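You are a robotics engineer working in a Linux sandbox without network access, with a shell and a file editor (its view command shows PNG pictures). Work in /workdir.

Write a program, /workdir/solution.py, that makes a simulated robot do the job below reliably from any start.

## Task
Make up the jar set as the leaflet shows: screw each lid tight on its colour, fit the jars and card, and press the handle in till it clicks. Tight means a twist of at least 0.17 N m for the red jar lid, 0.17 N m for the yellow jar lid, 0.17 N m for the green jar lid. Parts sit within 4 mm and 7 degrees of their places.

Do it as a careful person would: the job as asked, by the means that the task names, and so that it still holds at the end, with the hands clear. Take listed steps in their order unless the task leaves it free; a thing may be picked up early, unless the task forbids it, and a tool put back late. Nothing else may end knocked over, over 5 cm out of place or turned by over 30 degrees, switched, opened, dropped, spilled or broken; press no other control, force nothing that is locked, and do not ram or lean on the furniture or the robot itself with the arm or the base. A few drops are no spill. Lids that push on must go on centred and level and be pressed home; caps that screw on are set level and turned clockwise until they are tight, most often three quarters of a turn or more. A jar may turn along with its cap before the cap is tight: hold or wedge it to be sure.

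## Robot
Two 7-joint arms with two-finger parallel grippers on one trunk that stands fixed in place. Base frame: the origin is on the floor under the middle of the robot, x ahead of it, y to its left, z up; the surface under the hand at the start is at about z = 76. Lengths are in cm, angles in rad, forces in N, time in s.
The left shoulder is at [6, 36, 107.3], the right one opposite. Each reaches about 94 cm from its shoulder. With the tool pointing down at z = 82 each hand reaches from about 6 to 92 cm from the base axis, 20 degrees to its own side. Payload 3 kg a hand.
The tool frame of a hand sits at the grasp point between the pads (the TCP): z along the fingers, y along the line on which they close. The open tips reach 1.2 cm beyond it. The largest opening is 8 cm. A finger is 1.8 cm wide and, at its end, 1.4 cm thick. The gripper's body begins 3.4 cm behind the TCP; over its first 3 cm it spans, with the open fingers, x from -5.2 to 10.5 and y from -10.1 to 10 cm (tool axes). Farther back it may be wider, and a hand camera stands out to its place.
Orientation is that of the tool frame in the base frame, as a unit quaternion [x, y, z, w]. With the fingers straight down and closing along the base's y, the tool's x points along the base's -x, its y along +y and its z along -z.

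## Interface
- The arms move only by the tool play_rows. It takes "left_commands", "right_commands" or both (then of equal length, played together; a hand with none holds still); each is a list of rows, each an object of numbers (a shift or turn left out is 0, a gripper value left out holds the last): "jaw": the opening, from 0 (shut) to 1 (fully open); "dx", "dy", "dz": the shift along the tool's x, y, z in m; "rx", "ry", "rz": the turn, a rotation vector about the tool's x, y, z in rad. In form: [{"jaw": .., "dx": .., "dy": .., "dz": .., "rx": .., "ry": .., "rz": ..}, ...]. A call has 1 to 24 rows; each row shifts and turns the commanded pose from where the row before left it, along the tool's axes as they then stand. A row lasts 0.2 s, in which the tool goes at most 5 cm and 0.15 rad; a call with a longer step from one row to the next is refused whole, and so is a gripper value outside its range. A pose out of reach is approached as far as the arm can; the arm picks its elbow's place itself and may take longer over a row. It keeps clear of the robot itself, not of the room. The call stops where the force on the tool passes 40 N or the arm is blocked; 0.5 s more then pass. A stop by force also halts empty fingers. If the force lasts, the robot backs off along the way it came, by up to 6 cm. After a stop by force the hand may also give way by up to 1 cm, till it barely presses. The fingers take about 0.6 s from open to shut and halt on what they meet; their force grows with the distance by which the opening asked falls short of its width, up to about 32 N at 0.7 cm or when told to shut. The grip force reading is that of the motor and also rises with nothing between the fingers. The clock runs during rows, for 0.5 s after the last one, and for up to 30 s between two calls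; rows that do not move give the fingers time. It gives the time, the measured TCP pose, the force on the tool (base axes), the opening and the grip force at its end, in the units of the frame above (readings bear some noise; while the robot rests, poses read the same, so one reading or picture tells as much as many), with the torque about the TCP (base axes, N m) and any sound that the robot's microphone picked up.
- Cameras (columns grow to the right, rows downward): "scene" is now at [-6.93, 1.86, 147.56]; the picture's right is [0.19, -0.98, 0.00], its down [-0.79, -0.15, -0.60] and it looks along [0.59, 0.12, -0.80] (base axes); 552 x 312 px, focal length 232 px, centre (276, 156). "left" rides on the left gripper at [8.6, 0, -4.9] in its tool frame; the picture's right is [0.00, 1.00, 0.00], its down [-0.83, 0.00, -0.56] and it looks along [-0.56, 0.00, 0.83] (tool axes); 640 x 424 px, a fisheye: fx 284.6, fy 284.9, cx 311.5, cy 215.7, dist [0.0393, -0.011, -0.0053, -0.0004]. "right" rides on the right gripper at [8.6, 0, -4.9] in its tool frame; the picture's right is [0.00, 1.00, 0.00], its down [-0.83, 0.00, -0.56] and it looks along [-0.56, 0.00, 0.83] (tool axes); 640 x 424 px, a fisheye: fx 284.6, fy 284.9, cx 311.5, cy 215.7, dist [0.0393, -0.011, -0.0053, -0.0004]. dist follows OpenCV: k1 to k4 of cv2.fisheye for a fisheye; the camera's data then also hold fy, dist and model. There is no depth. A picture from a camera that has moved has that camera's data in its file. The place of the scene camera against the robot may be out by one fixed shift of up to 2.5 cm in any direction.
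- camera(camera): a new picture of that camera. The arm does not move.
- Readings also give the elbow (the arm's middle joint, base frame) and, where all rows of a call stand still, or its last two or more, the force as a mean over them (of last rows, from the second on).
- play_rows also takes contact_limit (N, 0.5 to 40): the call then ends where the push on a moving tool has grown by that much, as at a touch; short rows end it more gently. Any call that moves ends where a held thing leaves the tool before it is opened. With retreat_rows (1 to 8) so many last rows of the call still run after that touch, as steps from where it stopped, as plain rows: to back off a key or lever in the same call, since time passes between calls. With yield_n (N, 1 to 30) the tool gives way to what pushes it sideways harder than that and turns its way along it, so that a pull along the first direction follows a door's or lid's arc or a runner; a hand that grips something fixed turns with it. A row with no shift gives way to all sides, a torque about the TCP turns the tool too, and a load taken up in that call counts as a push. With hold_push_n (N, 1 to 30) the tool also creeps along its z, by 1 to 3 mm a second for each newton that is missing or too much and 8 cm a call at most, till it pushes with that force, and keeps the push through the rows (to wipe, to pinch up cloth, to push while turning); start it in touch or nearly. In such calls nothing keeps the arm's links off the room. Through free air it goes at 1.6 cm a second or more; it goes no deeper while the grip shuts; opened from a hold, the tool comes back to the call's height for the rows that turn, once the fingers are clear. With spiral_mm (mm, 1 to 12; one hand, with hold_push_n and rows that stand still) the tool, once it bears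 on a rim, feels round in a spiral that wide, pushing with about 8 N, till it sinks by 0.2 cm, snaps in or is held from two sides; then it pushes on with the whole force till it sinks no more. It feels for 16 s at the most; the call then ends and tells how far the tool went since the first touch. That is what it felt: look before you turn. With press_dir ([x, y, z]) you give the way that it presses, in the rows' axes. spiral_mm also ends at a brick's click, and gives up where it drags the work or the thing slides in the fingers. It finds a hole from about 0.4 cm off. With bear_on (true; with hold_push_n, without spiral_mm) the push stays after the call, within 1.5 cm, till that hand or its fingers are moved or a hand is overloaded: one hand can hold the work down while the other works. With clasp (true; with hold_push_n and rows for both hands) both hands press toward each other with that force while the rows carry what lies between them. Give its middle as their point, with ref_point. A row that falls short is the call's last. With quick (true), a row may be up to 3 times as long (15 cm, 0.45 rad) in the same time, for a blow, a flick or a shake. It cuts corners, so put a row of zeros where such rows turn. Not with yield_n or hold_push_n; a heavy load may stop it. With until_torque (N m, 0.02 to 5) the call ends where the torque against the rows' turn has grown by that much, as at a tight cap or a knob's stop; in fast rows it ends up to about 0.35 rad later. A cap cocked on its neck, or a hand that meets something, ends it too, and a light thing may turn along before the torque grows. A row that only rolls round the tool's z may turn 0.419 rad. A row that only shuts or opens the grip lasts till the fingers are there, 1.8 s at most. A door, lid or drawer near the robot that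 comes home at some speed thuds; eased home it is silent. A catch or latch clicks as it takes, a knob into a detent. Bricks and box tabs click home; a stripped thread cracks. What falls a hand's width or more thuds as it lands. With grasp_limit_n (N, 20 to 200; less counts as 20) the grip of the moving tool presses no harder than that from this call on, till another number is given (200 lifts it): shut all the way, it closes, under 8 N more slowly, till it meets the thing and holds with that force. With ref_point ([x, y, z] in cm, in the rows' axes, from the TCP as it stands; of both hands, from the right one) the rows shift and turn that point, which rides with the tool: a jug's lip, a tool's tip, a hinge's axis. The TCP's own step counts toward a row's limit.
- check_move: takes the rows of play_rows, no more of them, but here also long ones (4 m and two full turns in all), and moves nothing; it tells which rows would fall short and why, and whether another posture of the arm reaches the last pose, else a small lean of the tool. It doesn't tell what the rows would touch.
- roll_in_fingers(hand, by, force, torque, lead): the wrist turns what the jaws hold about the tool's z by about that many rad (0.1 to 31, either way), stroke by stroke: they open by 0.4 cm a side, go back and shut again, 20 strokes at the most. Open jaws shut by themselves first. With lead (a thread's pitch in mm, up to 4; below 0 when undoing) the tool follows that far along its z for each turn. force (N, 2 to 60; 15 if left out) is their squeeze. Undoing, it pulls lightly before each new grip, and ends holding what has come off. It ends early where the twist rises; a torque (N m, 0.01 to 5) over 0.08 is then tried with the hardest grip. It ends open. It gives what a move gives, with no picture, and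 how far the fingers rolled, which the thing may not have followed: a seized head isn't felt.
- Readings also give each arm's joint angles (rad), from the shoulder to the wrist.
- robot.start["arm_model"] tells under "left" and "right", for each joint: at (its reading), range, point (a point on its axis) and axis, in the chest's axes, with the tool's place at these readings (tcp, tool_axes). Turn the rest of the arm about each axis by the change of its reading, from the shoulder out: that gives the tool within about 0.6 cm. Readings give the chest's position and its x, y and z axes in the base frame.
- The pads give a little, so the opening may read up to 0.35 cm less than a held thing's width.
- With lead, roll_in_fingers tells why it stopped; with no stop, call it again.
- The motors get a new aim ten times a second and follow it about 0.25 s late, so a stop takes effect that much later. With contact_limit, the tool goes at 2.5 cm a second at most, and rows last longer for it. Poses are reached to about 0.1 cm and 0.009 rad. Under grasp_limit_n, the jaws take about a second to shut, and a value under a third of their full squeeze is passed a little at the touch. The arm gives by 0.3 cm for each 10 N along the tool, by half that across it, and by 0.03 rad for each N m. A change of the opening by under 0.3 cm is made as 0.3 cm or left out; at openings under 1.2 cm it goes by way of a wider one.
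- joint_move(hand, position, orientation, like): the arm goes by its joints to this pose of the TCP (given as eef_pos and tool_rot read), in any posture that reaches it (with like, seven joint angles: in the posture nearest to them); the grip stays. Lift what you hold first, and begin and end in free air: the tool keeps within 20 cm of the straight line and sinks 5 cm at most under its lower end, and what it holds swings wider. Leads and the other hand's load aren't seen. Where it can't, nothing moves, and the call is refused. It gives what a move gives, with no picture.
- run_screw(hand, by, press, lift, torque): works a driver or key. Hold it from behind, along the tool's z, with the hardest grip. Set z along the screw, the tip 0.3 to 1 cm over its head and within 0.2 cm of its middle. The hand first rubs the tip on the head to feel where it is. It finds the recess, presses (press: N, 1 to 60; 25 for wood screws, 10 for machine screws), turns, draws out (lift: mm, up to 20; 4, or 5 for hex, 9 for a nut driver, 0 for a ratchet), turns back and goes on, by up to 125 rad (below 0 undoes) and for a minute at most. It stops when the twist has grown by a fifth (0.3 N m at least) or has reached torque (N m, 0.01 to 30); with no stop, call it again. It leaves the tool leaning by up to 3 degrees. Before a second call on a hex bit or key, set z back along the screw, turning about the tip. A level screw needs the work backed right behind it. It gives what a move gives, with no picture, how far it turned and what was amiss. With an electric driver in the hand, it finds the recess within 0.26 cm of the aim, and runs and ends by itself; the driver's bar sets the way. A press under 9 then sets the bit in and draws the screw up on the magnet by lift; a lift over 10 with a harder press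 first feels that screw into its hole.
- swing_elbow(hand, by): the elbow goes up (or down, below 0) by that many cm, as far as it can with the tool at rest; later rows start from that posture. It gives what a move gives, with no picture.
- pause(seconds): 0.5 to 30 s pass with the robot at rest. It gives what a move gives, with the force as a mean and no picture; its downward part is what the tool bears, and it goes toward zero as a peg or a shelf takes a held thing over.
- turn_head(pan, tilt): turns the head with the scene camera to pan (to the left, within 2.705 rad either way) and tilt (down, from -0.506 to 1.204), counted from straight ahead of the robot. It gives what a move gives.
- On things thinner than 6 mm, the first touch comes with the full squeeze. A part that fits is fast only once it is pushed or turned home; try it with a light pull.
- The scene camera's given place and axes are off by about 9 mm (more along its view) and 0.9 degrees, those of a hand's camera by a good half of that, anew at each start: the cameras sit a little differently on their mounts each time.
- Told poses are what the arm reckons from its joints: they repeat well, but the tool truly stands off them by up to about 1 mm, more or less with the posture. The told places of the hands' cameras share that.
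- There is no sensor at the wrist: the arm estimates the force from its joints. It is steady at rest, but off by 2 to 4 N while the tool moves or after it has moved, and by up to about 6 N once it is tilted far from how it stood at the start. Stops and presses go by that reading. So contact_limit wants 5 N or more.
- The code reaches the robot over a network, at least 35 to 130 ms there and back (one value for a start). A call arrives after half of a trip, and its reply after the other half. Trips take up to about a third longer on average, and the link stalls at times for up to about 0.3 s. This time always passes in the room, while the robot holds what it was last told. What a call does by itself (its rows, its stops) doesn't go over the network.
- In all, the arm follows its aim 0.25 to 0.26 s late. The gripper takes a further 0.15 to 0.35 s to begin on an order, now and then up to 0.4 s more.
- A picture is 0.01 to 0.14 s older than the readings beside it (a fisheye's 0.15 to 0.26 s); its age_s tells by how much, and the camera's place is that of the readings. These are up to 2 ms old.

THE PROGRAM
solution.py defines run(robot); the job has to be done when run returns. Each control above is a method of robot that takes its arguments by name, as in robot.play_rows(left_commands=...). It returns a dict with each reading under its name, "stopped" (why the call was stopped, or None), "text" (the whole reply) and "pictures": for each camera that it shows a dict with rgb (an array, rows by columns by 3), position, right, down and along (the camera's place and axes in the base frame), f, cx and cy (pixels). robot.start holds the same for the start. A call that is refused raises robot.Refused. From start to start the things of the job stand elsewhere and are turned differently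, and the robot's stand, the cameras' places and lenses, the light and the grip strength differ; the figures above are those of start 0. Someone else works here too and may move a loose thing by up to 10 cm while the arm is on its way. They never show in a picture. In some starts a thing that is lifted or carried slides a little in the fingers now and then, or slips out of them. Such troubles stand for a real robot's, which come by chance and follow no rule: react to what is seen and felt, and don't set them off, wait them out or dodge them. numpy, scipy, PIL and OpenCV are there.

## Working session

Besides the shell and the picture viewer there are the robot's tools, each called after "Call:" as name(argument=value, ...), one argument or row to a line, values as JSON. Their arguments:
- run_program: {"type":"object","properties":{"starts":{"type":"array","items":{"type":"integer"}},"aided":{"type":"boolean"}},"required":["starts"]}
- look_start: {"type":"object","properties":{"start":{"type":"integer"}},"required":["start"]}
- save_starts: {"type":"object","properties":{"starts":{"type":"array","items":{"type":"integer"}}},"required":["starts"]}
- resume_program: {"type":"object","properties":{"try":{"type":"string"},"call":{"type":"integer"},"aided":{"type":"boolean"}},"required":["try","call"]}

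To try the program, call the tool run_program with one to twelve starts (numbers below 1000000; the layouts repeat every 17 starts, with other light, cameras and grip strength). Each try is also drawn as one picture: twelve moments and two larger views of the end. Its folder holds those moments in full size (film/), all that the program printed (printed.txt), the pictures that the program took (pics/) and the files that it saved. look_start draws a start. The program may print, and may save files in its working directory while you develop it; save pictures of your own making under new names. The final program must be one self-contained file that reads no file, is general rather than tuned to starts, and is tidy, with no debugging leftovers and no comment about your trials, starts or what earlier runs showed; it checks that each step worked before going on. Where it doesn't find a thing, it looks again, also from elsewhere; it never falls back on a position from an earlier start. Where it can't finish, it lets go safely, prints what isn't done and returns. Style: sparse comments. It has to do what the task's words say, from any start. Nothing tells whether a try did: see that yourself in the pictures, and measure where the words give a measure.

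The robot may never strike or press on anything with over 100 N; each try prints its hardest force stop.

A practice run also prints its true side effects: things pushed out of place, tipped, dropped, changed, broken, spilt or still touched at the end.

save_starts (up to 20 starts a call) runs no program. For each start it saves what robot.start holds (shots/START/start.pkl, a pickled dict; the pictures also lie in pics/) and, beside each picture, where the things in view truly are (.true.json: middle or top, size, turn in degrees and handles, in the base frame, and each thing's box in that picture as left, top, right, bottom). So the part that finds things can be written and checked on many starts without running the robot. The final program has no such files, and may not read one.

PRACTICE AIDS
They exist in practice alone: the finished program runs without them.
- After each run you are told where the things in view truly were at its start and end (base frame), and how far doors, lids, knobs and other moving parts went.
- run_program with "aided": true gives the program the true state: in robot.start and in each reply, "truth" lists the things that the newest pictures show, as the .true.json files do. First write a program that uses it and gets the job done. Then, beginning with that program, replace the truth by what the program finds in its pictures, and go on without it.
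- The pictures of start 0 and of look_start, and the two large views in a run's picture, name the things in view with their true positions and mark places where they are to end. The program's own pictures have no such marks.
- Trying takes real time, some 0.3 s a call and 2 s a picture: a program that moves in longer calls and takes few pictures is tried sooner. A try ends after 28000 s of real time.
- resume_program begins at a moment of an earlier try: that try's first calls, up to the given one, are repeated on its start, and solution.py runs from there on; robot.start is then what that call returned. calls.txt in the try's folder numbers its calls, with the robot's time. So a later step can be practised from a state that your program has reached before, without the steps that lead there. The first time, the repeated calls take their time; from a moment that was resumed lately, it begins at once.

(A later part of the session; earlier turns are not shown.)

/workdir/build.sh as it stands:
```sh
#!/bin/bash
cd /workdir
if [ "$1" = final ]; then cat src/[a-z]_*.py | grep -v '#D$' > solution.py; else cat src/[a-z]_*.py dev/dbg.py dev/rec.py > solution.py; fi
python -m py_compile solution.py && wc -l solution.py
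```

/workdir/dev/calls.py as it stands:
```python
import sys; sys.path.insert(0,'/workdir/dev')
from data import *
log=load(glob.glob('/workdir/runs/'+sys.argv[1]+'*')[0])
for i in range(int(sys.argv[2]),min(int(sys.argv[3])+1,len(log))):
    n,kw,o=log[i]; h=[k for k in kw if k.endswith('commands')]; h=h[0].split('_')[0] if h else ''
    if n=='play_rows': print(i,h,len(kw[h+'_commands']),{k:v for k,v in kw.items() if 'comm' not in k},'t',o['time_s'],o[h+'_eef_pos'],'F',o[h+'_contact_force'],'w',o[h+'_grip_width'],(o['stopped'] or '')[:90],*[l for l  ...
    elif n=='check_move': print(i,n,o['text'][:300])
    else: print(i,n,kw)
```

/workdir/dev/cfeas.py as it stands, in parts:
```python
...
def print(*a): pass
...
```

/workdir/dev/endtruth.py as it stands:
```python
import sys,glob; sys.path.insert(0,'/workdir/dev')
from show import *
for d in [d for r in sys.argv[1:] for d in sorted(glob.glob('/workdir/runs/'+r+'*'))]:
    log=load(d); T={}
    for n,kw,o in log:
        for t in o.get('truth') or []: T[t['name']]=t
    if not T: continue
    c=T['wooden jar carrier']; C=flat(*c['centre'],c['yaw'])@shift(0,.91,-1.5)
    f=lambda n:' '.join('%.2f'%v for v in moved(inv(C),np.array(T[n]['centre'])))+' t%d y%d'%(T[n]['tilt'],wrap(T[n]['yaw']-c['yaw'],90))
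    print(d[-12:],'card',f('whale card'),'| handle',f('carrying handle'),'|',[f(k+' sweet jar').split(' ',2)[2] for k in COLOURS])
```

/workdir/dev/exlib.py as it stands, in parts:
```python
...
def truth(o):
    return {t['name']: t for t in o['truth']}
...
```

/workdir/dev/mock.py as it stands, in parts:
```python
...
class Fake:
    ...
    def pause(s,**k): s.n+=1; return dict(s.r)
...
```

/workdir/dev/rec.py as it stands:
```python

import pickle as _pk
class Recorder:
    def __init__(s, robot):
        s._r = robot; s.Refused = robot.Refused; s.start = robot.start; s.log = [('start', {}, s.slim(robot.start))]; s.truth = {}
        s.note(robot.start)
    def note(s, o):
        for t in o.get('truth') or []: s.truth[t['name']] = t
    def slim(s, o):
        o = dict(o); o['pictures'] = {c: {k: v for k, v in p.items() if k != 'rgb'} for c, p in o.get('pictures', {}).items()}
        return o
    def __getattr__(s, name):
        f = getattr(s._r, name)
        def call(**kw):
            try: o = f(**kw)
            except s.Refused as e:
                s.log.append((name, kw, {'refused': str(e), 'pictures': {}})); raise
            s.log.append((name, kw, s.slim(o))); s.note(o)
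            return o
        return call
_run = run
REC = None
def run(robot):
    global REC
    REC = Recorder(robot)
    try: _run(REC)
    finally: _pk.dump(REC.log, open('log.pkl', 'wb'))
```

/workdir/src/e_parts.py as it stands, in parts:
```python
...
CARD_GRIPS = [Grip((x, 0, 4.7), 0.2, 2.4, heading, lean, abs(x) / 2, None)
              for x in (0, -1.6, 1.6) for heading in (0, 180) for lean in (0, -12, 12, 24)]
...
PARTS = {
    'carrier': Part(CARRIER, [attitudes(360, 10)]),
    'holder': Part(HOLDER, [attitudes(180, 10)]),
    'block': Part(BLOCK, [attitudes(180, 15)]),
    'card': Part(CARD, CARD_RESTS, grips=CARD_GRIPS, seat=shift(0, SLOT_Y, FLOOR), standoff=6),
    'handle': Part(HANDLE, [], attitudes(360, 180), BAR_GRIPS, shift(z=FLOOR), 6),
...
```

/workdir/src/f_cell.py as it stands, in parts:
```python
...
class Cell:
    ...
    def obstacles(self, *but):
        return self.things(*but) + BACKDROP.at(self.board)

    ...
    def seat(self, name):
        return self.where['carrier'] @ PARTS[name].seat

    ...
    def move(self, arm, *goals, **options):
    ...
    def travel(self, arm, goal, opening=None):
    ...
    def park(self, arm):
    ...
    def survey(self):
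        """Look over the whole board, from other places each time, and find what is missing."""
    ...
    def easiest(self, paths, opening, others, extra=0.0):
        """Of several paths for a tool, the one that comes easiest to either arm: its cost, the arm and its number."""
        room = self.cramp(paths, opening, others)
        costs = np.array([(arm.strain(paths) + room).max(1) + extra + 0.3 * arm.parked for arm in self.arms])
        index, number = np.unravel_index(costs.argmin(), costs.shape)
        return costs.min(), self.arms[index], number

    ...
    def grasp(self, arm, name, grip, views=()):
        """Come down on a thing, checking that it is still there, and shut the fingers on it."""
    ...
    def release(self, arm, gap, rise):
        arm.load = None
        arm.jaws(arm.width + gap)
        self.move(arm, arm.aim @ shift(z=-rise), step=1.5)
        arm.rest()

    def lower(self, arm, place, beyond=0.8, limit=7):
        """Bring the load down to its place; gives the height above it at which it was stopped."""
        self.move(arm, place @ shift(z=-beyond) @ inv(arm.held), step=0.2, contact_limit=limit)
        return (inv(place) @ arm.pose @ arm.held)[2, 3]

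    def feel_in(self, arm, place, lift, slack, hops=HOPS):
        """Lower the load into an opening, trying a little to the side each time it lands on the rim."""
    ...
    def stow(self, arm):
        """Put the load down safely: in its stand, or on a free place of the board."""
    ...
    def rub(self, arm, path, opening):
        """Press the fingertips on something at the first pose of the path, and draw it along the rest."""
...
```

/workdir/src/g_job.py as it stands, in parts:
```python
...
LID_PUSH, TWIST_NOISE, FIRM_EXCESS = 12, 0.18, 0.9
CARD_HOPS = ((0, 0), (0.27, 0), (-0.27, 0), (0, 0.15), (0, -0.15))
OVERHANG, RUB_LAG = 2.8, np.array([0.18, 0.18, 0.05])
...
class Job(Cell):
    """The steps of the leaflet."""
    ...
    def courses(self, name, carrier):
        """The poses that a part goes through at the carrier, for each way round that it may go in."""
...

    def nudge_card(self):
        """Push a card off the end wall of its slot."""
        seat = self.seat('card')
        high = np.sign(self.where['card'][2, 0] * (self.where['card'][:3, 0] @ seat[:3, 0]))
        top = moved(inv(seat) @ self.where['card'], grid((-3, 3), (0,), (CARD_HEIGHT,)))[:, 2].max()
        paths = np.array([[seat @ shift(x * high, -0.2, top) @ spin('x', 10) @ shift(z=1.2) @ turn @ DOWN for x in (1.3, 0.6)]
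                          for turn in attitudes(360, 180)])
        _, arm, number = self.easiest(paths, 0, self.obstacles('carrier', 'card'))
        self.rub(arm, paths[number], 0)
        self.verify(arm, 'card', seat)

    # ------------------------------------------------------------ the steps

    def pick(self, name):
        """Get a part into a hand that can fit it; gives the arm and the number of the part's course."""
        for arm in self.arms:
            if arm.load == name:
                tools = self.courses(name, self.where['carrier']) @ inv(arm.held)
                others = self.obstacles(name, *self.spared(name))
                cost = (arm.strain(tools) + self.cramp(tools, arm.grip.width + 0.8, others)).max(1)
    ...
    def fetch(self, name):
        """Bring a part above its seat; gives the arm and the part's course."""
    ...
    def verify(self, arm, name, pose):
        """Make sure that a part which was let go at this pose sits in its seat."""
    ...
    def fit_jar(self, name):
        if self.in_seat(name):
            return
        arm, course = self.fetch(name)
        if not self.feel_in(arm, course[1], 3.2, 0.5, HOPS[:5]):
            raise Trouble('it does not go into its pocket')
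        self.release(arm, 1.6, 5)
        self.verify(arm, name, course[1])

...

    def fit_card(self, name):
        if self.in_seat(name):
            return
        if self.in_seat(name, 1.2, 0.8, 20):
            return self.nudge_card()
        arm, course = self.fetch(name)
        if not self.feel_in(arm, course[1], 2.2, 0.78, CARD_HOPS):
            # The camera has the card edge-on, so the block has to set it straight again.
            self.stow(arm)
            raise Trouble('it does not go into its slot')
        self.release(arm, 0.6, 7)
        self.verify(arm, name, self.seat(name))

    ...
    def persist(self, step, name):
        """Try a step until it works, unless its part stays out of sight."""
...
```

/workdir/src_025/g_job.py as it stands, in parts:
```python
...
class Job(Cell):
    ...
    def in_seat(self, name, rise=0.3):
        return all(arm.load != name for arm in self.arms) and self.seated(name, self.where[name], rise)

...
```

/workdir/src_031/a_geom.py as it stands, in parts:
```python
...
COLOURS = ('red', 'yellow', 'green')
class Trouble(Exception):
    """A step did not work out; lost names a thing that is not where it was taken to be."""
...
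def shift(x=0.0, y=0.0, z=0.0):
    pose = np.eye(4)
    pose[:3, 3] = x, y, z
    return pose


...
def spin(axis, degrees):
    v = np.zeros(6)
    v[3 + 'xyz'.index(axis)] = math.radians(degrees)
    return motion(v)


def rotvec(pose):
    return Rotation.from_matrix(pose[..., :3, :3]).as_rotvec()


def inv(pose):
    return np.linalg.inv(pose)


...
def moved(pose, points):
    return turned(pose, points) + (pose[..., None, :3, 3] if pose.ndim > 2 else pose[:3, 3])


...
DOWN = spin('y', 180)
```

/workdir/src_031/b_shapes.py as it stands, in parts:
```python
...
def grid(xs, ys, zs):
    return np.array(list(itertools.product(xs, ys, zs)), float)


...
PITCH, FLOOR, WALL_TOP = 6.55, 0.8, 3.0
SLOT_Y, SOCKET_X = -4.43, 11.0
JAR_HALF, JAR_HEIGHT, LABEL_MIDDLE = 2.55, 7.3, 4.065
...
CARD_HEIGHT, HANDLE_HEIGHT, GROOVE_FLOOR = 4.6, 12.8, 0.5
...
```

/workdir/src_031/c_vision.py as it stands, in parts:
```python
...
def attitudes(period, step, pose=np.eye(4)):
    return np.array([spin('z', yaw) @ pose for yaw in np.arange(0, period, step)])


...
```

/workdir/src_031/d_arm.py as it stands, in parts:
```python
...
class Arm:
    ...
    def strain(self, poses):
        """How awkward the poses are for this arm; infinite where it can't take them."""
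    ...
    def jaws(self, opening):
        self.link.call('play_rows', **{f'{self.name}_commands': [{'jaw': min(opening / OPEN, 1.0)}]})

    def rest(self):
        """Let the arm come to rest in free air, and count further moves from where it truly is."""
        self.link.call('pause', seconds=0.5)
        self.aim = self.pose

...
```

```bash
cd /workdir && python dev/endtruth.py 031 032 033 2>&1 | cut -c1-250 | head -60; cat exp.sh; cat dev/ex8.py
```

```text
031_start108 card -0.12 -4.48 3.10 t0 y0 | handle -0.06 0.01 7.20 t0 y0 | ['4.40 t0 y-2', '4.40 t0 y-2', '4.40 t0 y-1']
031_start113 card -0.05 -4.60 3.10 t4 y0 | handle 0.00 0.03 7.20 t0 y1 | ['4.40 t0 y-1', '4.40 t0 y0', '4.40 t0 y-2']
031_start114 card -0.09 -4.52 3.10 t4 y0 | handle -0.03 0.11 7.20 t0 y0 | ['4.40 t0 y-3', '4.40 t0 y-2', '4.40 t0 y-2']
031_start119 card -0.06 -4.42 3.10 t0 y0 | handle 0.03 0.09 7.20 t0 y0 | ['4.40 t0 y-1', '4.40 t0 y-1', '4.40 t0 y-1']
031_start122 card -0.15 -4.58 3.10 t4 y0 | handle -0.05 0.07 7.20 t0 y0 | ['4.40 t0 y-3', '4.40 t0 y-3', '4.40 t0 y-2']
031_start124 card -0.10 -4.60 3.10 t4 y0 | handle 0.02 0.01 7.20 t0 y0 | ['4.40 t0 y-3', '4.40 t0 y0', '4.40 t0 y-2']
032_start205 card 0.04 -4.60 3.10 t4 y0 | handle -0.01 0.01 7.20 t0 y0 | ['4.40 t0 y0', '4.40 t0 y5', '4.40 t0 y-3']
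032_start206 card 21.20 5.49 2.80 t0 y0 | handle 32.60 -3.01 6.90 t0 y0 | ['4.40 t0 y0', '4.40 t0 y-1', '4.70 t61 y-1']
032_start208 card 0.06 -4.61 3.10 t4 y0 | handle -0.02 -0.01 7.20 t0 y0 | ['4.40 t0 y-2', '4.40 t0 y-2', '4.40 t0 y-2']
032_start209 card -0.08 -4.40 3.10 t0 y0 | handle 0.01 0.01 7.20 t0 y0 | ['4.40 t0 y-2', '4.40 t0 y1', '4.40 t0 y-2']
032_start211 card 0.03 -4.43 3.10 t0 y0 | handle -0.05 0.03 7.20 t0 y-1 | ['4.40 t0 y-2', '4.40 t0 y-6', '4.40 t0 y-3']
032_start212 card -0.02 -4.32 3.10 t0 y0 | handle 33.07 -1.38 6.90 t0 y3 | ['4.40 t0 y-3', '4.40 t0 y-2', '4.40 t0 y-2']
032_start213 card -0.15 -4.45 3.10 t0 y0 | handle -0.02 0.01 7.20 t0 y0 | ['4.40 t0 y-1', '4.40 t0 y-1', '4.40 t0 y-2']
032_start214 card -0.13 -4.58 3.10 t4 y0 | handle -0.04 -0.01 7.20 t0 y0 | ['4.40 t0 y-1', '4.40 t0 y-3', '4.40 t0 y-3']
032_start217 card -0.19 -4.55 3.10 t4 y0 | handle -0.01 0.01 7.20 t0 y0 | ['4.40 t0 y-1', '4.40 t0 y-2', '4.40 t0 y-2']
032_start218 card -0.02 -4.53 3.10 t4 y0 | handle -0.01 0.09 7.20 t0 y0 | ['4.40 t0 y-2', '4.40 t0 y-2', '4.40 t0 y-3']
032_start219 card -0.16 -4.51 3.10 t4 y0 | handle -0.03 0.07 7.20 t0 y0 | ['4.40 t0 y-2', '4.40 t0 y-3', '4.40 t0 y-2']
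032_start220 card -0.03 -4.51 3.10 t4 y0 | handle 0.03 0.09 7.20 t0 y0 | ['4.40 t0 y-2', '4.40 t0 y-1', '4.40 t0 y-2']
033_start206 card 0.06 -4.61 3.10 t4 y0 | handle 0.04 -0.01 7.20 t0 y0 | ['4.40 t0 y-2', '4.40 t0 y-1', '4.40 t0 y-2']
033_start212 card -0.12 -2.61 4.90 t42 y0 | handle 11.34 -15.14 5.50 t0 y-8 | ['3.20 t38 y0', '3.20 t38 y0', '3.20 t38 y0']
#!/bin/bash
cd /workdir; cat src/[a-z]_*.py dev/dbg.py dev/$1.py dev/rec.py > solution.py; python -m py_compile solution.py && wc -l solution.py


def held(job, name):
    for attempt in range(6):
        try:
            if name not in job.where: job.search(name)
            return job.pick(name)[0]
        except Trouble as t:
            print('pick:', t); job.recover(name, attempt, t.lost)
            if name not in job.where: return None

def drop(job, arm, name, rng):
    for _ in range(500):
        if name == 'card':
            p = job.board @ flat(rng.uniform(-8, 8), rng.uniform(-26, -5), rng.uniform(3, 10), rng.uniform(0, 360)) @ spin('x', 10)
        else:
            p = job.board @ flat(rng.uniform(-3, 4), rng.uniform(-26, -12), rng.uniform(1, 4), rng.uniform(-30, 30)) @ spin('x', rng.choice([-12, 12]))
        for q in (p, p @ spin('z', 180)):
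            tool = q @ inv(arm.held)
            if arm.strain(tool) < 4 and PARTS[name].shape.bulk.gap(q, job.obstacles(name))[0] > 0.7 and np.isfinite(job.cramp(tool, 6, job.obstacles(name))):
                job.travel(arm, tool)
                arm.load = None
                arm.jaws(6)
                arm.rest()
                job.move(arm, shift(z=5) @ arm.aim)
                job.search(name)
                return
    print('no drop place')

def run(robot):
    start = robot.pause(seconds=0.5)
    start['pictures'] = {c: robot.camera(camera=c)['pictures'][c] for c in ('scene', 'left', 'right')}
    robot.start = start
    job = Job(robot)
    for arm in job.arms:
        arm.plain = [0.185, -0.01, 0.093, 2.056, 0.0, 1.094, 0.274] if arm.name == 'left' else [0.15, -0.243, 0.129, 2.262, 0.035, 1.121, 0.26]
        arm.jaws(8)
    rng = np.random.default_rng(int(robot.start['left_eef_pos'][0] * 100) + SEED)
    job.riders = {f'{c} {k}': PARTS[f'{c} {k}'].seat.copy() for k in ('jar', 'lid') for c in COLOURS}
    job.survey()
    for name, step, n in TRIALS(job):
        for k in range(n):
            try:
                arm = held(job, name)
                print('HELD', name, k, bool(arm))
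                if not arm: break
                drop(job, arm, name, rng)
            except Trouble as t:
                print('drop:', t); job.recover(name, 0, name)
        print('RESULT', name, name in job.where and job.persist(step, name))
    for arm in job.arms: job.park(arm)
TRIALS = lambda job: [('card', job.fit_card, 2), ('handle', job.fit_handle, 3)]
SEED = 1
TRIES = 5
```

```bash
cd /workdir && python - <<'E'
import re
p='src/g_job.py'; s=open(p).read()
s=s.replace("CARD_HOPS = ((0, 0), (0.27, 0), (-0.27, 0), (0, 0.15), (0, -0.15))","CARD_HOPS = ((0, 0), (0.27, 0), (-0.27, 0), (0, 0.15), (0, -0.15), (0.55, 0), (-0.55, 0))")
s=s.replace("""        arm, course = self.fetch(name)
        if not self.feel_in(arm, course[1], 2.2, 0.78, CARD_HOPS):
            # The camera has the card edge-on, so the block has to set it straight again.
            self.stow(arm)
""","""        arm, course = self.fetch(name)
        self.feel_rim(arm, course[1] @ shift(0, -0.35, SLOT_DEPTH))
        if not self.feel_in(arm, course[1], 2.2, 0.72, CARD_HOPS):
            self.stow(arm)
""")
s=s.replace("""    def fit_card(self, name):""","""    def feel_rim(self, arm, rim):
        \"\"\"The camera has the card edge-on, so how low it hangs in the fingers is felt on the rim of its slot.\"\"\"
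        self.move(arm, rim @ shift(z=1) @ inv(arm.held), step=1)
        arm.rest()
        sag = self.lower(arm, rim, 0.4)
        print('   sag %.2f' % sag)  #D
        arm.held = arm.held @ shift(z=-max(sag, -0.05))
        self.move(arm, rim @ shift(z=0.8) @ inv(arm.held), step=1)

    def fit_card(self, name):""")
open(p,'w').write(s)
p='src/b_shapes.py'; s=open(p).read()
s=s.replace("SLOT_Y, SOCKET_X = -4.43, 11.0","SLOT_Y, SLOT_DEPTH, SOCKET_X = -4.43, 1.2, 11.0")
open(p,'w').write(s)
E
cat > dev/ex9.py <<'E'


def run(robot):
    start = robot.pause(seconds=0.5)
    start['pictures'] = {c: robot.camera(camera=c)['pictures'][c] for c in ('scene', 'left', 'right')}
    robot.start = start
    job = Job(robot)
    for arm in job.arms:
        arm.plain = [0.185, -0.01, 0.093, 2.056, 0.0, 1.094, 0.274] if arm.name == 'left' else [0.15, -0.243, 0.129, 2.262, 0.035, 1.121, 0.26]
        arm.jaws(8)
    job.riders = {f'{c} {k}': PARTS[f'{c} {k}'].seat.copy() for k in ('jar', 'lid') for c in COLOURS}
    job.survey()
    for off in (0.6, -0.7):
        arm, course = job.fetch('card')
        job.feel_rim(arm, course[1] @ shift(0, -0.35, SLOT_DEPTH))
        place = course[1] @ shift(off, 0, 0) @ shift(z=1.2) @ spin('y', -6 * np.sign(off)) @ shift(z=-0.3)
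        job.move(arm, place @ shift(z=1.5) @ inv(arm.held), step=1); arm.rest()
        print('short', job.lower(arm, place, 0.8))
        job.release(arm, 0.6, 7)
        try: job.verify(arm, 'card', job.seat('card'))
        except Trouble as t: print('verify', t)
        print('STATE', (inv(job.seat('card')) @ job.where['card'])[:3, 3], np.degrees(rotvec(inv(job.seat('card')) @ job.where['card'])), REC.truth['whale card'])
        print('RESULT', job.persist(job.fit_card, 'card'), REC.truth['whale card'])
        job.riders.pop('card', None)
        if off > 0:
            lean = job.seat('card') @ shift(z=1.2) @ spin('x', 6) @ shift(z=-1.2)
            job.where['card'] = lean
            grip = CARD_GRIPS[0] if job.arms[0].strain(lean @ CARD_GRIPS[0].pose) < job.arms[0].strain(lean @ CARD_GRIPS[4].pose) else CARD_GRIPS[4]
            grip.opening = 1.0
            job.confirm, keep = (lambda *a, **k: True), job.confirm
            arm = job.arms[0]
            job.grasp(arm, 'card', grip)
            job.confirm = keep
            job.move(arm, shift(z=1.0) @ job.seat('card') @ shift(z=0) @ spin('x', 5) @ inv(arm.held), step=0.2)
            job.move(arm, job.courses('card', job.where['carrier'])[0, 0] @ inv(arm.held), step=0.3)
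    for arm in job.arms: job.park(arm)
TRIES = 4
E
./exp.sh ex9
```

```text
1865 solution.py
```

Call:
resume_program(
  try="025_start115",
  call=421,
  aided=true,
)

```text
start 115: the program crashed; ended at 706 s after 70 calls; force stops 0; side effects: jar lid yellow is still touched; picture: runs/034_start115/film.png
truly, at the start (base frame, cm): wooden jar carrier middle [63.6, 6.0, 78.4], turned -90.0 degrees; red sweet jar middle [72.2, 22.8, 80.5], turned 105.0 degrees; yellow sweet jar middle [52.4, 4.4, 80.5], turned 157.0 degrees; green sweet jar middle [44.1, 25.7, 80.2], turned -77.0 degrees; whale card middle [70.0, -15.0, 79.7], turned -90.0 degrees; red jar lid middle [44.1, 0.0, 77.3], turned -133.0 degrees; yellow jar lid middle [47.5, 13.7, 77.7], turned 39.0 degrees; green jar lid middle [49.0, -8.1, 77.7], turned 7.0 degrees; carrying handle middle [61.5, -26.5, 83.8], turned 0.0 degrees; handle holder middle [61.5, -26.5, 77.9], turned 0.0 degrees; beige work board middle [60.5, 6.0, 76.4], turned -90.0 degrees; slotted block middle [70.0, -15.0, 77.7], turned -90.0 degrees
truly, at the end (base frame, cm): wooden jar carrier middle [63.8, 5.8, 78.4], turned -93.0 degrees; red sweet jar middle [65.1, 12.3, 81.3], turned 82.0 degrees; yellow sweet jar middle [64.8, 5.7, 81.4], turned 174.0 degrees; green sweet jar middle [64.3, -0.8, 81.3], turned -97.0 degrees; whale card middle [60.2, 5.9, 80.0], turned -93.0 degrees; red jar lid middle [65.1, 12.3, 84.5], turned 128.0 degrees; yellow jar lid middle [64.8, 5.7, 84.5], turned -37.0 degrees; green jar lid middle [64.4, -0.8, 84.5], turned -68.0 degrees; carrying handle middle [61.6, -26.6, 83.8], turned 0.0 degrees; beige work board middle [60.6, 5.9, 76.4], turned -90.0 degrees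; slotted block middle [70.1, -15.1, 77.7], turned -90.0 degrees; leaflet middle [87.5, 1.0, 89.3], turned -90.0 degrees; handle holder middle [61.6, -26.6, 77.9], turned 0.0 degrees; gift with a red bow middle [86.0, 35.7, 85.9], turned -89.0 degrees; maroon gift middle [86.1, 35.9, 79.2], turned -90.0 degrees
[57] short -0.26977638317323027
[63] STATE [ 0.09 -0.03  0.03] [-0.15 -0.09  0.12] {'name': 'whale card', 'centre': [60.3, 5.9, 80.0], 'size': [6.0, 0.2, 4.6], 'yaw': -93.0, 'tilt': 0, 'foot_top_z': [77.7, 82.3]}
[63] RESULT True {'name': 'whale card', 'centre': [60.3, 5.9, 80.0], 'size': [6.0, 0.2, 4.6], 'yaw': -93.0, 'tilt': 0, 'foot_top_z': [77.7, 82.3]}
Traceback (most recent call last):
  File "solution.py", line 1864, in run
    try: _run(REC)
         ~~~~^^^^^
  File "solution.py", line 1833, in run
    job.grasp(arm, 'card', grip)
    ~~~~~~~~~^^^^^^^^^^^^^^^^^^^
  File "solution.py", line 1280, in grasp
    raise Trouble('the fingers met something', name)
<run_path>.Trouble: the fingers met something
```

```bash
cd /workdir && tail -22 runs/034_start115/debug.txt | cut -c1-200; python - <<'E'
p='/workdir/dev/ex9.py'; s=open(p).read()
s=s.replace("for off in (0.6, -0.7):","for off in (-0.9,):").replace("spin('y', -6 * np.sign(off))","spin('y', -9 * np.sign(off))").replace("if off > 0:","if 0:")
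open(p,'w').write(s)
E
./exp.sh ex9
```

```text
[47]    refit yellow jar was (0.09 0.03 0.05 3.6 0.0) fit (0.03 0.04 0.05 1.5 0.0) sh 1.00 n 12 lk 0.00
[47]    refit green jar was (0.10 0.09 0.05 3.6 0.0) fit (0.04 0.09 0.05 1.4 0.0) sh 1.00 n 12 lk 0.00
[47]    refit red lid was (0.08 -0.03 0.05 0.0 0.0) fit (0.09 0.02 0.05 0.0 0.0) sh 0.96 n 23 lk 0.00
[47]    refit yellow lid was (0.09 0.03 0.05 0.0 0.0) fit (0.10 0.01 0.05 0.0 0.0) sh 1.00 n 24 lk 0.00
[47]    refit green lid was (0.10 0.09 0.05 0.0 0.0) fit (0.11 0.03 0.05 0.0 0.0) sh 0.88 n 21 lk 0.00
[50]    confirm carrier was (0.08 -0.01 0.00 -0.4 0.0) fit (0.03 0.06 0.00 -0.3 0.0) sh 0.64 n 72 lk 0.51
[50]    confirm carrier was (0.08 -0.01 0.00 -0.4 0.0) fit (0.07 0.00 0.00 -0.4 0.0) sh 0.76 n 204 lk 0.69
[53]    sag 0.64
[57] short -0.26977638317323027
[63]    confirm carrier was (0.07 0.10 0.00 -0.4 0.0) fit (0.08 0.02 0.00 -0.1 0.0) sh 0.90 n 153 lk 0.80
[63]    refit red jar was (0.02 0.11 0.05 1.9 0.0) fit (0.01 0.05 0.05 0.6 0.0) sh 0.94 n 16 lk 0.00
[63]    refit yellow jar was (0.04 0.07 0.05 1.7 0.0) fit (0.03 0.04 0.05 1.0 0.0) sh 0.92 n 11 lk 0.00
[63]    refit green jar was (0.08 0.03 0.05 1.7 0.0) fit (0.07 -0.01 0.05 0.7 0.0) sh 1.00 n 12 lk 0.00
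[63]    refit red lid was (0.06 0.06 0.05 0.0 0.0) fit (0.07 0.07 0.05 0.0 0.0) sh 1.00 n 24 lk 0.00
[63]    refit yellow lid was (0.10 0.05 0.05 0.0 0.0) fit (0.11 0.06 0.05 0.0 0.0) sh 0.96 n 23 lk 0.00
[63]    refit green lid was (0.14 -0.03 0.05 0.0 0.0) fit (0.14 -0.03 0.05 0.0 0.0) sh 0.92 n 22 lk 0.00
[63]    confirm card was (0.07 0.11 0.00 -0.1 0.0) fit (0.04 0.03 0.03 -0.0 0.2) sh 1.00 n 34 lk 0.85
[63]    confirm card was (0.07 0.11 0.60 -0.1 0.0) fit (-0.30 -0.12 0.54 -1.4 2.1) sh 0.94 n 34 lk 0.84
[63]    confirm card was (0.10 0.59 0.55 -0.1 12.0) fit (-0.32 -0.14 0.56 -1.5 2.7) sh 0.89 n 32 lk 0.83
[63]    confirm card was (0.04 -0.37 0.55 -0.1 12.0) fit (-0.19 -0.04 0.38 -0.2 0.1) sh 0.94 n 32 lk 0.84
[63] STATE [ 0.09 -0.03  0.03] [-0.15 -0.09  0.12] {'name': 'whale card', 'centre': [60.3, 5.9, 80.0], 'size': [6.0, 0.2, 4.6], 'yaw': -93.0, 'tilt': 0, 'foot_top_z': [77.7, 82.3]}
[63] RESULT True {'name': 'whale card', 'centre': [60.3, 5.9, 80.0], 'size': [6.0, 0.2, 4.6], 'yaw': -93.0, 'tilt': 0, 'foot_top_z': [77.7, 82.3]}
1865 solution.py
```

Call:
resume_program(
  try="025_start115",
  call=421,
  aided=true,
)

```text
start 115: the program ran to its end; ended at 763 s after 102 calls; force stops 0; side effects: none; picture: runs/035_start115/film.png
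truly, at the start (base frame, cm): wooden jar carrier middle [63.6, 6.0, 78.4], turned -90.0 degrees; red sweet jar middle [72.2, 22.8, 80.5], turned 105.0 degrees; yellow sweet jar middle [52.4, 4.4, 80.5], turned 157.0 degrees; green sweet jar middle [44.1, 25.7, 80.2], turned -77.0 degrees; whale card middle [70.0, -15.0, 79.7], turned -90.0 degrees; red jar lid middle [44.1, 0.0, 77.3], turned -133.0 degrees; yellow jar lid middle [47.5, 13.7, 77.7], turned 39.0 degrees; green jar lid middle [49.0, -8.1, 77.7], turned 7.0 degrees; carrying handle middle [61.5, -26.5, 83.8], turned 0.0 degrees; handle holder middle [61.5, -26.5, 77.9], turned 0.0 degrees; beige work board middle [60.5, 6.0, 76.4], turned -90.0 degrees; slotted block middle [70.0, -15.0, 77.7], turned -90.0 degrees
truly, at the end (base frame, cm): wooden jar carrier middle [66.5, 5.8, 78.4], turned -92.0 degrees; red sweet jar middle [67.7, 12.4, 81.3], turned 84.0 degrees; yellow sweet jar middle [67.5, 5.8, 81.3], turned 175.0 degrees; green sweet jar middle [67.3, -0.8, 81.3], turned -96.0 degrees; whale card middle [63.0, 6.4, 80.6], turned -91.0 degrees; red jar lid middle [67.7, 12.4, 84.5], turned 130.0 degrees; yellow jar lid middle [67.5, 5.8, 84.5], turned -37.0 degrees; green jar lid middle [67.3, -0.8, 84.5], turned -68.0 degrees; carrying handle middle [61.6, -26.6, 83.8], turned 0.0 degrees; handle holder middle [61.6, -26.6, 77.9], turned 0.0 degrees
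[57] short 0.001633302342313847
[63] verify it does not sit in its place
[63] STATE [-0.88 -0.19  0.91] [-0.02 13.02  0.61] {'name': 'whale card', 'centre': [60.3, 6.5, 80.6], 'size': [6.0, 0.2, 4.6], 'yaw': -93.0, 'tilt': 13, 'foot_top_z': [77.7, 83.5]}
[83] card: the card is not where it was seen
[99] card: no place for the carrier suits the card
[99] card: no place for the carrier suits the card
[99] card: no place for the carrier suits the card
[99] RESULT False {'name': 'whale card', 'centre': [63.0, 6.4, 80.6], 'size': [6.0, 0.2, 4.6], 'yaw': -91.0, 'tilt': 13, 'foot_top_z': [77.7, 83.5]}
```

```bash
cd /workdir && python dev/cardrot.py 034 035; grep -v refit runs/035_start115/debug.txt | tail -32 | cut -c1-200; python dev/calls.py 035 48 58 | cut -c1-150
```

```text
034_start115 r g12 d(-0.12 0.01 0.38) ext +0.53 d(-0.17 0.02 0.37) ext +0.53 ['-0.26977638317323027']
035_start115 r g12 d(0.06 -0.01 0.05) ext -0.09 d(0.07 0.02 0.03) ext +0.02 ['0.001633302342313847']
035_start115 r g4 []
[33]    found card was (0.06 -0.01 -0.00 0.2 0.0)
[33]    found handle was (-0.05 0.01 0.00 0.3 0.0)
[34]    way card right 0.8 grip 12 twist 26 0
[41]    confirm card was (0.06 -0.01 -0.00 0.2 0.0) fit (0.02 0.04 -0.00 0.0 0.0) sh 0.75 n 52 lk 0.75
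[47]    confirm carrier was (0.03 -0.03 0.00 -0.4 0.0) fit (0.06 0.04 0.00 -0.4 0.0) sh 0.74 n 128 lk 0.81
[50]    confirm carrier was (0.06 0.04 0.00 -0.4 0.0) fit (0.03 0.08 0.00 0.1 0.0) sh 0.56 n 61 lk 0.57
[50]    confirm carrier was (0.06 0.04 0.00 -0.4 0.0) fit (0.06 0.04 0.00 -0.3 0.0) sh 0.74 n 194 lk 0.71
[53]    sag 0.11
[57] short 0.001633302342313847
[63]    confirm carrier was (0.06 0.04 0.00 -0.3 0.0) fit (0.06 -0.00 0.00 -0.3 0.0) sh 0.87 n 145 lk 0.72
[63]    confirm card was (0.05 -0.40 -0.60 -0.3 -13.0) fit (0.03 0.06 0.01 2.1 -1.1) sh 0.81 n 29 lk 0.85
[63]    confirm card was (0.05 -0.40 0.00 -0.3 -13.0) fit (-0.13 -0.03 0.26 0.1 -0.3) sh 1.00 n 37 lk 0.84
[63]    confirm card was (0.07 0.08 -0.05 -0.3 -1.0) fit (-0.09 -0.01 0.16 1.3 -1.9) sh 0.81 n 29 lk 0.85
[63]    confirm card was (0.02 -0.87 -0.05 -0.3 -1.0) fit (-0.12 -0.02 0.25 0.3 0.0) sh 1.00 n 37 lk 0.84
[63] verify it does not sit in its place
[63] STATE [-0.88 -0.19  0.91] [-0.02 13.02  0.61] {'name': 'whale card', 'centre': [60.3, 6.5, 80.6], 'size': [6.0, 0.2, 4.6], 'yaw': -93.0, 'tilt': 13, 'foot_top_z': [77.7, 83.5]}
[63]    drag 6.6 right [3. 0.] 0
[66]    confirm carrier was (0.06 -0.00 0.00 -0.3 0.0) fit (0.01 -0.01 0.00 -0.2 0.0) sh 0.72 n 85 lk 0.57
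[76]    confirm carrier was (0.36 0.10 0.00 -1.3 0.0) fit (0.19 0.07 0.00 0.4 0.0) sh 0.66 n 122 lk 0.76
[77]    way card right 0.7 grip 4 twist 9 5
[83]    confirm card was (-2.82 0.08 0.25 -1.7 0.0) fit (-2.31 -0.05 0.25 -14.2 0.0) sh 0.45 n 41 lk -0.03
[83] card: the card is not where it was seen
[99]    confirm card was (7.83 -19.71 -1.28 84.3 -1.6) fit (7.72 -19.93 -1.28 84.5 -1.6) sh 0.44 n 44 lk 0.21
[99]    confirm card was (0.18 -0.43 -0.60 -0.6 -13.0) fit (-0.01 -0.04 -0.00 -0.5 -1.1) sh 0.60 n 59 lk 0.72
[99]    confirm card was (0.18 -0.43 0.00 -0.6 -13.0) fit (0.00 -0.03 0.09 -0.2 0.2) sh 0.80 n 80 lk 0.66
[99]    confirm card was (0.19 0.05 -0.05 -0.6 -1.0) fit (0.01 -0.02 0.08 -0.2 -0.3) sh 0.75 n 75 lk 0.65
[99]    confirm card was (0.16 -0.91 -0.05 -0.6 -1.0) fit (0.01 -0.03 0.08 -0.3 0.4) sh 0.82 n 82 lk 0.65
[99]    refound card was (0.01 -0.03 0.08 -0.3 0.4)
[99] card: no place for the carrier suits the card
[99] card: no place for the carrier suits the card
[99] card: no place for the carrier suits the card
[99] RESULT False {'name': 'whale card', 'centre': [63.0, 6.4, 80.6], 'size': [6.0, 0.2, 4.6], 'yaw': -91.0, 'tilt': 13, 'foot_top_z': [77.7, 83.5]}
48 right 6 {} t 675.4 [59.4, 7.91, 84.61] F [0.9, 1.5, -0.3] w 0.14 
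49 pause {'seconds': 0.5}
50 camera {'camera': 'right'}
51 right 1 {} t 677.5 [59.05, 7.91, 84.43] F [3.9, 1.0, 0.4] w 0.14 
52 pause {'seconds': 0.5}
53 right 7 {'contact_limit': 7} t 680.5 [59.22, 7.9, 83.57] F [-0.2, -0.3, 0.4] w 0.14 stopped in row 7 (right hand): the force on the tool changed by
54 right 1 {} t 681.3 [59.1, 7.85, 84.3] F [-0.2, 1.4, -2.1] w 0.14 
55 right 2 {} t 682.3 [59.24, 7.89, 85.01] F [-0.5, 1.3, -1.5] w 0.14 
56 pause {'seconds': 0.5}
57 right 12 {'contact_limit': 7} t 685.9 [59.57, 8.03, 83.53] F [-2.0, -0.1, 0.2] w 0.14 stopped in row 10 (right hand): the force on the tool changed
58 right 1 {} t 687.1 [59.56, 8.03, 83.55] F [-0.1, -0.6, 1.0] w 0.7 
```

```bash
cd /workdir && python - <<'E'
p='src/g_job.py'; s=open(p).read()
a=s.index("    def nudge_card(self):"); b=s.index("    # ------------------------------------------------------------ the steps")
s=s[:a]+'''    def nudge_card(self):
        """Draw a card that rides on an end wall of its slot to the middle."""
        seat = self.seat('card')
        card = inv(seat) @ self.where['card']
        top = moved(card, grid((-3, 3), (0,), (CARD_HEIGHT,)))[:, 2].max()
        start = shift(np.sign(card[0, 3]), -0.2, top) @ spin('x', 10) @ shift(z=1.2)
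        paths = seat @ np.array([start, shift(-1.1 * card[0, 3]) @ start]) @ attitudes(360, 180)[:, None] @ DOWN
        cost, arm, number = self.easiest(paths, 0, self.obstacles('carrier', 'card'))
        if cost > 12:
            raise Trouble('it sits askew, out of reach')
        self.rub(arm, paths[number], 0)
        self.verify(arm, 'card', seat)

'''+s[b:]
s=s.replace("self.in_seat(name, 1.2, 0.8, 20)","self.in_seat(name, 1.4, 1.6, 25)")
open(p,'w').write(s)
E
./exp.sh ex9
```

```text
1867 solution.py
```

Call:
resume_program(
  try="025_start115",
  call=421,
  aided=true,
)

```text
start 115: the program ran to its end; ended at 762 s after 105 calls; force stops 0; side effects: none; picture: runs/036_start115/film.png
truly, at the start (base frame, cm): wooden jar carrier middle [63.6, 6.0, 78.4], turned -90.0 degrees; red sweet jar middle [72.2, 22.8, 80.5], turned 105.0 degrees; yellow sweet jar middle [52.4, 4.4, 80.5], turned 157.0 degrees; green sweet jar middle [44.1, 25.7, 80.2], turned -77.0 degrees; whale card middle [70.0, -15.0, 79.7], turned -90.0 degrees; red jar lid middle [44.1, 0.0, 77.3], turned -133.0 degrees; yellow jar lid middle [47.5, 13.7, 77.7], turned 39.0 degrees; green jar lid middle [49.0, -8.1, 77.7], turned 7.0 degrees; carrying handle middle [61.5, -26.5, 83.8], turned 0.0 degrees; handle holder middle [61.5, -26.5, 77.9], turned 0.0 degrees; beige work board middle [60.5, 6.0, 76.4], turned -90.0 degrees; slotted block middle [70.0, -15.0, 77.7], turned -90.0 degrees
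truly, at the end (base frame, cm): wooden jar carrier middle [63.8, 5.9, 78.4], turned -93.0 degrees; red sweet jar middle [65.1, 12.4, 81.3], turned 82.0 degrees; yellow sweet jar middle [64.7, 5.8, 81.3], turned 173.0 degrees; green sweet jar middle [64.3, -0.8, 81.3], turned -97.0 degrees; whale card middle [60.3, 6.7, 80.6], turned -93.0 degrees; red jar lid middle [65.1, 12.4, 84.5], turned 128.0 degrees; yellow jar lid middle [64.7, 5.8, 84.5], turned -39.0 degrees; green jar lid middle [64.3, -0.8, 84.5], turned -68.0 degrees; carrying handle middle [61.6, -26.6, 83.8], turned 0.0 degrees; handle holder middle [61.6, -26.6, 77.9], turned 0.0 degrees
[57] short -0.054907171800315346
[63] verify it does not sit in its place
[63] STATE [-1.2  -0.12  0.67] [-2.41 12.52  2.42] {'name': 'whale card', 'centre': [60.3, 6.8, 80.6], 'size': [6.0, 0.2, 4.6], 'yaw': -93.0, 'tilt': 14, 'foot_top_z': [77.7, 83.6]}
[73] card: it does not sit in its place
[83] card: it does not sit in its place
[93] card: it does not sit in its place
[103] card: it does not sit in its place
[103] RESULT False {'name': 'whale card', 'centre': [60.3, 6.7, 80.6], 'size': [6.0, 0.2, 4.6], 'yaw': -93.0, 'tilt': 14, 'foot_top_z': [77.7, 83.6]}
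```

```bash
cd /workdir && grep -v "refit\|confirm carrier" runs/036_start115/debug.txt | tail -28 | cut -c1-170; python dev/calls.py 036 64 72 | cut -c1-150; python dev/show.py 036 2 1.0 63 73
```

```text
[68]    rubbed [-0.1  -0.01 -0.08] -0.3
[73]    confirm card was (0.06 -0.62 -0.60 -0.2 -14.0) fit (0.07 0.07 -0.00 2.5 -1.4) sh 0.74 n 26 lk 0.87
[73]    confirm card was (0.06 -0.62 0.00 -0.2 -14.0) fit (-0.05 -0.01 0.21 1.6 -1.9) sh 0.83 n 30 lk 0.86
[73]    confirm card was (0.09 -0.14 -0.05 -0.2 -2.0) fit (0.05 0.08 0.04 -2.7 -9.0) sh 0.65 n 24 lk 0.86
[73]    confirm card was (0.04 -1.10 -0.05 -0.2 -2.0) fit (-0.03 -1.12 -0.07 -0.2 -2.0) sh 0.61 n 22 lk 0.38
[73] card: it does not sit in its place
[77]    pressing 4.5
[78]    rubbed [-0.01 -0.06 -0.02] 0.0
[83]    confirm card was (0.04 -0.59 -0.60 -0.2 -14.0) fit (0.09 0.12 -0.03 2.3 -1.2) sh 0.81 n 29 lk 0.86
[83]    confirm card was (0.04 -0.59 0.00 -0.2 -14.0) fit (-0.08 0.02 0.27 0.4 -0.6) sh 1.00 n 37 lk 0.85
[83]    confirm card was (0.06 -0.12 -0.05 -0.2 -2.0) fit (0.01 0.09 0.07 -1.3 -6.9) sh 0.68 n 25 lk 0.86
[83]    confirm card was (0.01 -1.07 -0.05 -0.2 -2.0) fit (-0.05 -1.11 -0.07 -0.2 -1.9) sh 0.53 n 19 lk 0.36
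[83] card: it does not sit in its place
[87]    pressing 2.1
[88]    rubbed [ 0.05 -0.03 -0.06] -0.1
[93]    confirm card was (0.06 -0.57 -0.60 -0.3 -14.0) fit (0.30 0.17 -0.49 -0.9 -1.6) sh 0.74 n 25 lk 0.87
[93]    confirm card was (0.06 -0.57 0.00 -0.3 -14.0) fit (-0.04 0.02 0.29 0.1 -0.8) sh 0.97 n 36 lk 0.85
[93]    confirm card was (0.09 -0.10 -0.05 -0.3 -2.0) fit (0.00 0.04 0.17 1.1 -2.3) sh 0.83 n 30 lk 0.86
[93]    confirm card was (0.04 -1.05 -0.05 -0.3 -2.0) fit (-0.11 -1.50 0.08 -2.2 -2.8) sh 0.61 n 22 lk 0.19
[93] card: it does not sit in its place
[97]    pressing 2.8
[98]    rubbed [-0.11 -0.01 -0.07] -0.2
[103]    confirm card was (0.07 -0.60 -0.60 -0.2 -14.0) fit (0.32 0.14 -0.52 -1.0 -1.0) sh 0.67 n 22 lk 0.89
[103]    confirm card was (0.07 -0.60 0.00 -0.2 -14.0) fit (-0.03 -0.02 0.28 0.1 -0.5) sh 0.97 n 36 lk 0.85
[103]    confirm card was (0.10 -0.12 -0.05 -0.2 -2.0) fit (0.01 0.00 0.17 0.9 -1.9) sh 0.83 n 30 lk 0.86
[103]    confirm card was (0.05 -1.07 -0.05 -0.2 -2.0) fit (0.00 -1.10 -0.07 -0.2 -1.9) sh 0.53 n 19 lk 0.40
[103] card: it does not sit in its place
[103] RESULT False {'name': 'whale card', 'centre': [60.3, 6.7, 80.6], 'size': [6.0, 0.2, 4.6], 'yaw': -93.0, 'tilt': 14, 'foot_top_z': [77.7, 83.6]}
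64 right 6 {} t 693.0 [59.9, 7.05, 86.13] F [-0.3, -1.2, -0.4] w 0.0 
65 pause {'seconds': 0.5}
66 right 23 {'contact_limit': 6} t 698.9 [60.13, 7.07, 84.54] F [-0.8, 1.7, 0.4] w 0.0 stopped in row 21 (right hand): the force on the tool changed b
67 right 3 {} t 700.1 [59.93, 7.09, 84.51] F [-0.1, -0.3, 4.0] w 0.0 
68 right 4 {} t 701.5 [59.81, 5.81, 84.26] F [1.9, 1.9, -0.3] w 0.0 
69 right 6 {} t 703.3 [59.0, 5.84, 89.21] F [1.7, 0.9, -1.4] w 0.0 
70 pause {'seconds': 0.5}
71 right 5 {} t 706.0 [50.01, 6.49, 93.97] F [0.0, 1.8, -0.2] w 0.0 
72 pause {'seconds': 0.5}
```

View /workdir/tmp/a.png

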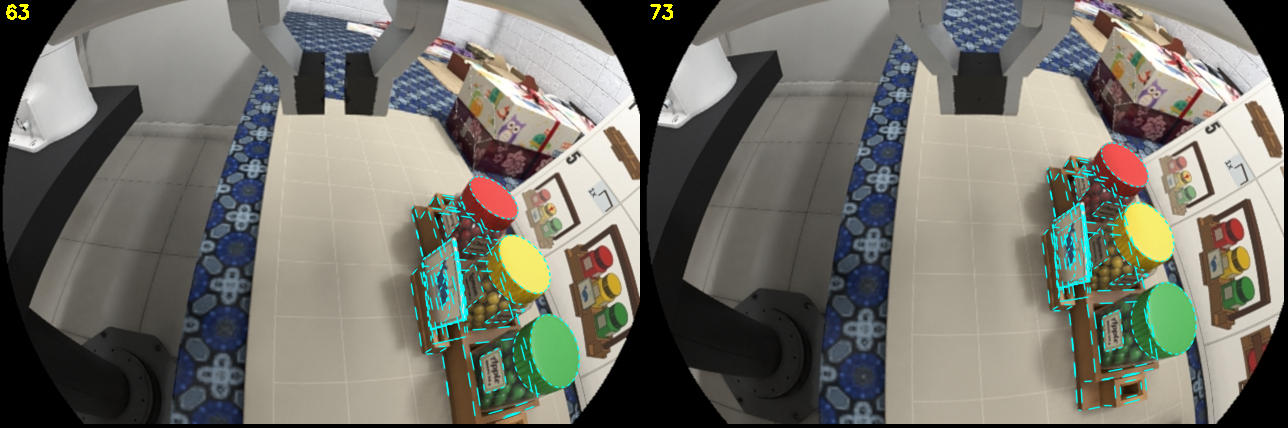

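```bash
cd /workdir && python - <<'E'
p='src/g_job.py'; s=open(p).read()
a=s.index("    def nudge_card(self):"); b=s.index("    # ------------------------------------------------------------ the steps")
s=s[:a]+'''    def nudge_card(self):
        """Push a card that rides on an end wall of its slot to the middle."""
        seat = self.seat('card')
        card = inv(seat) @ self.where['card']
        side = np.sign(card[0, 3])
        touch = shift(*moved(card, (3.9 * side, -0.6, 2.6))) @ spin('x', 10) @ shift(z=1.2)
        steps = np.array([shift(x * side, 0, z) for x, z in ((0.6, 3.5), (0.6, 0), (-abs(card[0, 3]) - 0.15, 0))])
        paths = seat @ steps @ touch @ attitudes(360, 180)[:, None] @ DOWN
        cost, arm, number = self.easiest(paths, 0, self.obstacles('carrier', 'card'))
        if cost > 12:
            raise Trouble('it sits askew, out of reach')
        above, beside, home = paths[number]
        self.travel(arm, above, 0)
        if not self.move(arm, beside, step=0.5, contact_limit=6):
            self.move(arm, home, beside, step=0.2)
        self.move(arm, above, step=1)
        self.verify(arm, 'card', seat)

'''+s[b:]
open(p,'w').write(s)
E
./exp.sh ex9
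```

```text
1872 solution.py
```

Call:
resume_program(
  try="025_start115",
  call=421,
  aided=true,
)

```text
start 115: the program ran to its end; ended at 710 s after 73 calls; force stops 0; side effects: none; picture: runs/037_start115/film.png
truly, at the start (base frame, cm): wooden jar carrier middle [63.6, 6.0, 78.4], turned -90.0 degrees; red sweet jar middle [72.2, 22.8, 80.5], turned 105.0 degrees; yellow sweet jar middle [52.4, 4.4, 80.5], turned 157.0 degrees; green sweet jar middle [44.1, 25.7, 80.2], turned -77.0 degrees; whale card middle [70.0, -15.0, 79.7], turned -90.0 degrees; red jar lid middle [44.1, 0.0, 77.3], turned -133.0 degrees; yellow jar lid middle [47.5, 13.7, 77.7], turned 39.0 degrees; green jar lid middle [49.0, -8.1, 77.7], turned 7.0 degrees; carrying handle middle [61.5, -26.5, 83.8], turned 0.0 degrees; handle holder middle [61.5, -26.5, 77.9], turned 0.0 degrees; beige work board middle [60.5, 6.0, 76.4], turned -90.0 degrees; slotted block middle [70.0, -15.0, 77.7], turned -90.0 degrees
truly, at the end (base frame, cm): wooden jar carrier middle [63.8, 5.8, 78.4], turned -93.0 degrees; red sweet jar middle [65.1, 12.3, 81.3], turned 82.0 degrees; yellow sweet jar middle [64.7, 5.7, 81.3], turned 173.0 degrees; green sweet jar middle [64.3, -0.8, 81.3], turned -97.0 degrees; whale card middle [60.3, 5.9, 80.0], turned -93.0 degrees; red jar lid middle [65.1, 12.3, 84.5], turned 128.0 degrees; yellow jar lid middle [64.7, 5.7, 84.5], turned -39.0 degrees; green jar lid middle [64.3, -0.8, 84.5], turned -68.0 degrees; carrying handle middle [61.6, -26.6, 83.8], turned 0.0 degrees; handle holder middle [61.6, -26.6, 77.9], turned 0.0 degrees
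[57] short 0.028920286350294866
[63] verify it does not sit in its place
[63] STATE [-0.85 -0.17  0.9 ] [ 0.24 13.03  0.6 ] {'name': 'whale card', 'centre': [60.3, 6.5, 80.6], 'size': [6.0, 0.2, 4.6], 'yaw': -93.0, 'tilt': 13, 'foot_top_z': [77.7, 83.5]}
[71] RESULT True {'name': 'whale card', 'centre': [60.3, 5.9, 80.0], 'size': [6.0, 0.2, 4.6], 'yaw': -93.0, 'tilt': 0, 'foot_top_z': [77.7, 82.3]}
```

```bash
cd /workdir && ./build.sh >/dev/null; ls -d runs/02[345]_* runs/03[123]_* | wc -l; cat runs/02[345]_*/debug.txt runs/03[123]_*/debug.txt | grep -aE "^\[[0-9]+\] [a-zA-Z]" | sed -E 's/^\[[0-9]+\] //; s/(red|yellow|green) //g' | sort | uniq -c | sort -rn | head -40; grep -aH -A12 "lid: it slipped" runs/02[0-9]_*/debug.txt runs/03[123]_*/debug.txt | grep -a "slipped\|refound\|found" | cut -c1-140 | head -30
```

```text
40
     24 jar: it slipped from the fingers
     12 lid: no way to take the lid to its place
     12 lid: it does not sit down on the neck
     12 handle: the handle is not to be seen
     12 handle: the carrier is not where it was seen
     11 handle: the carrier is not in sight
     10 jar: no way to take the jar to its place
     10 card: there is no room to slide it
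      9 card: the card is not to be seen
      8 handle: the fingers met something
      8 card: no place for the carrier suits the card
      6 jar: the jar is not where it was seen
      6 card: the card is not where it was seen
      5 lid: it does not sit in its place
      4 lid: it slipped from the fingers
      4 Not done: the handle and what follows it.
      3 lid: the fingers closed to 0.0 cm
      3 handle: it slipped from the fingers
      3 Not done: the card and what follows it.
      2 lid: the hand met something
      2 card: the fingers closed to 0.0 cm
      2 card: it does not go into its slot
      2 Not done: the lid and what follows it.
      1 lid: the lid is not where it was seen
      1 jar: the carrier is not where it was seen
      1 card: it slipped from the fingers
      1 card: it does not sit in its place
      1 The left hand is not clear: the left arm does not get there
      1 Not done: the jar and what follows it.
runs/024_start107/debug.txt:[460] red lid: it slipped from the fingers
runs/024_start107/debug.txt-[473]    refound red lid was (0.02 -0.00 0.00 0.0 0.0)
runs/025_start119/debug.txt:[105] red lid: it slipped from the fingers
runs/025_start119/debug.txt-[121]    refound red lid was (0.05 -0.00 0.00 0.0 0.0)
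runs/031_start124/debug.txt:[319] green lid: it slipped from the fingers
runs/031_start124/debug.txt-[335]    refound green lid was (-0.02 -0.07 0.00 0.0 0.0)
runs/032_start219/debug.txt:[128] red lid: it slipped from the fingers
runs/032_start219/debug.txt-[141]    refound red lid was (0.01 -0.05 0.00 0.0 0.0)
```

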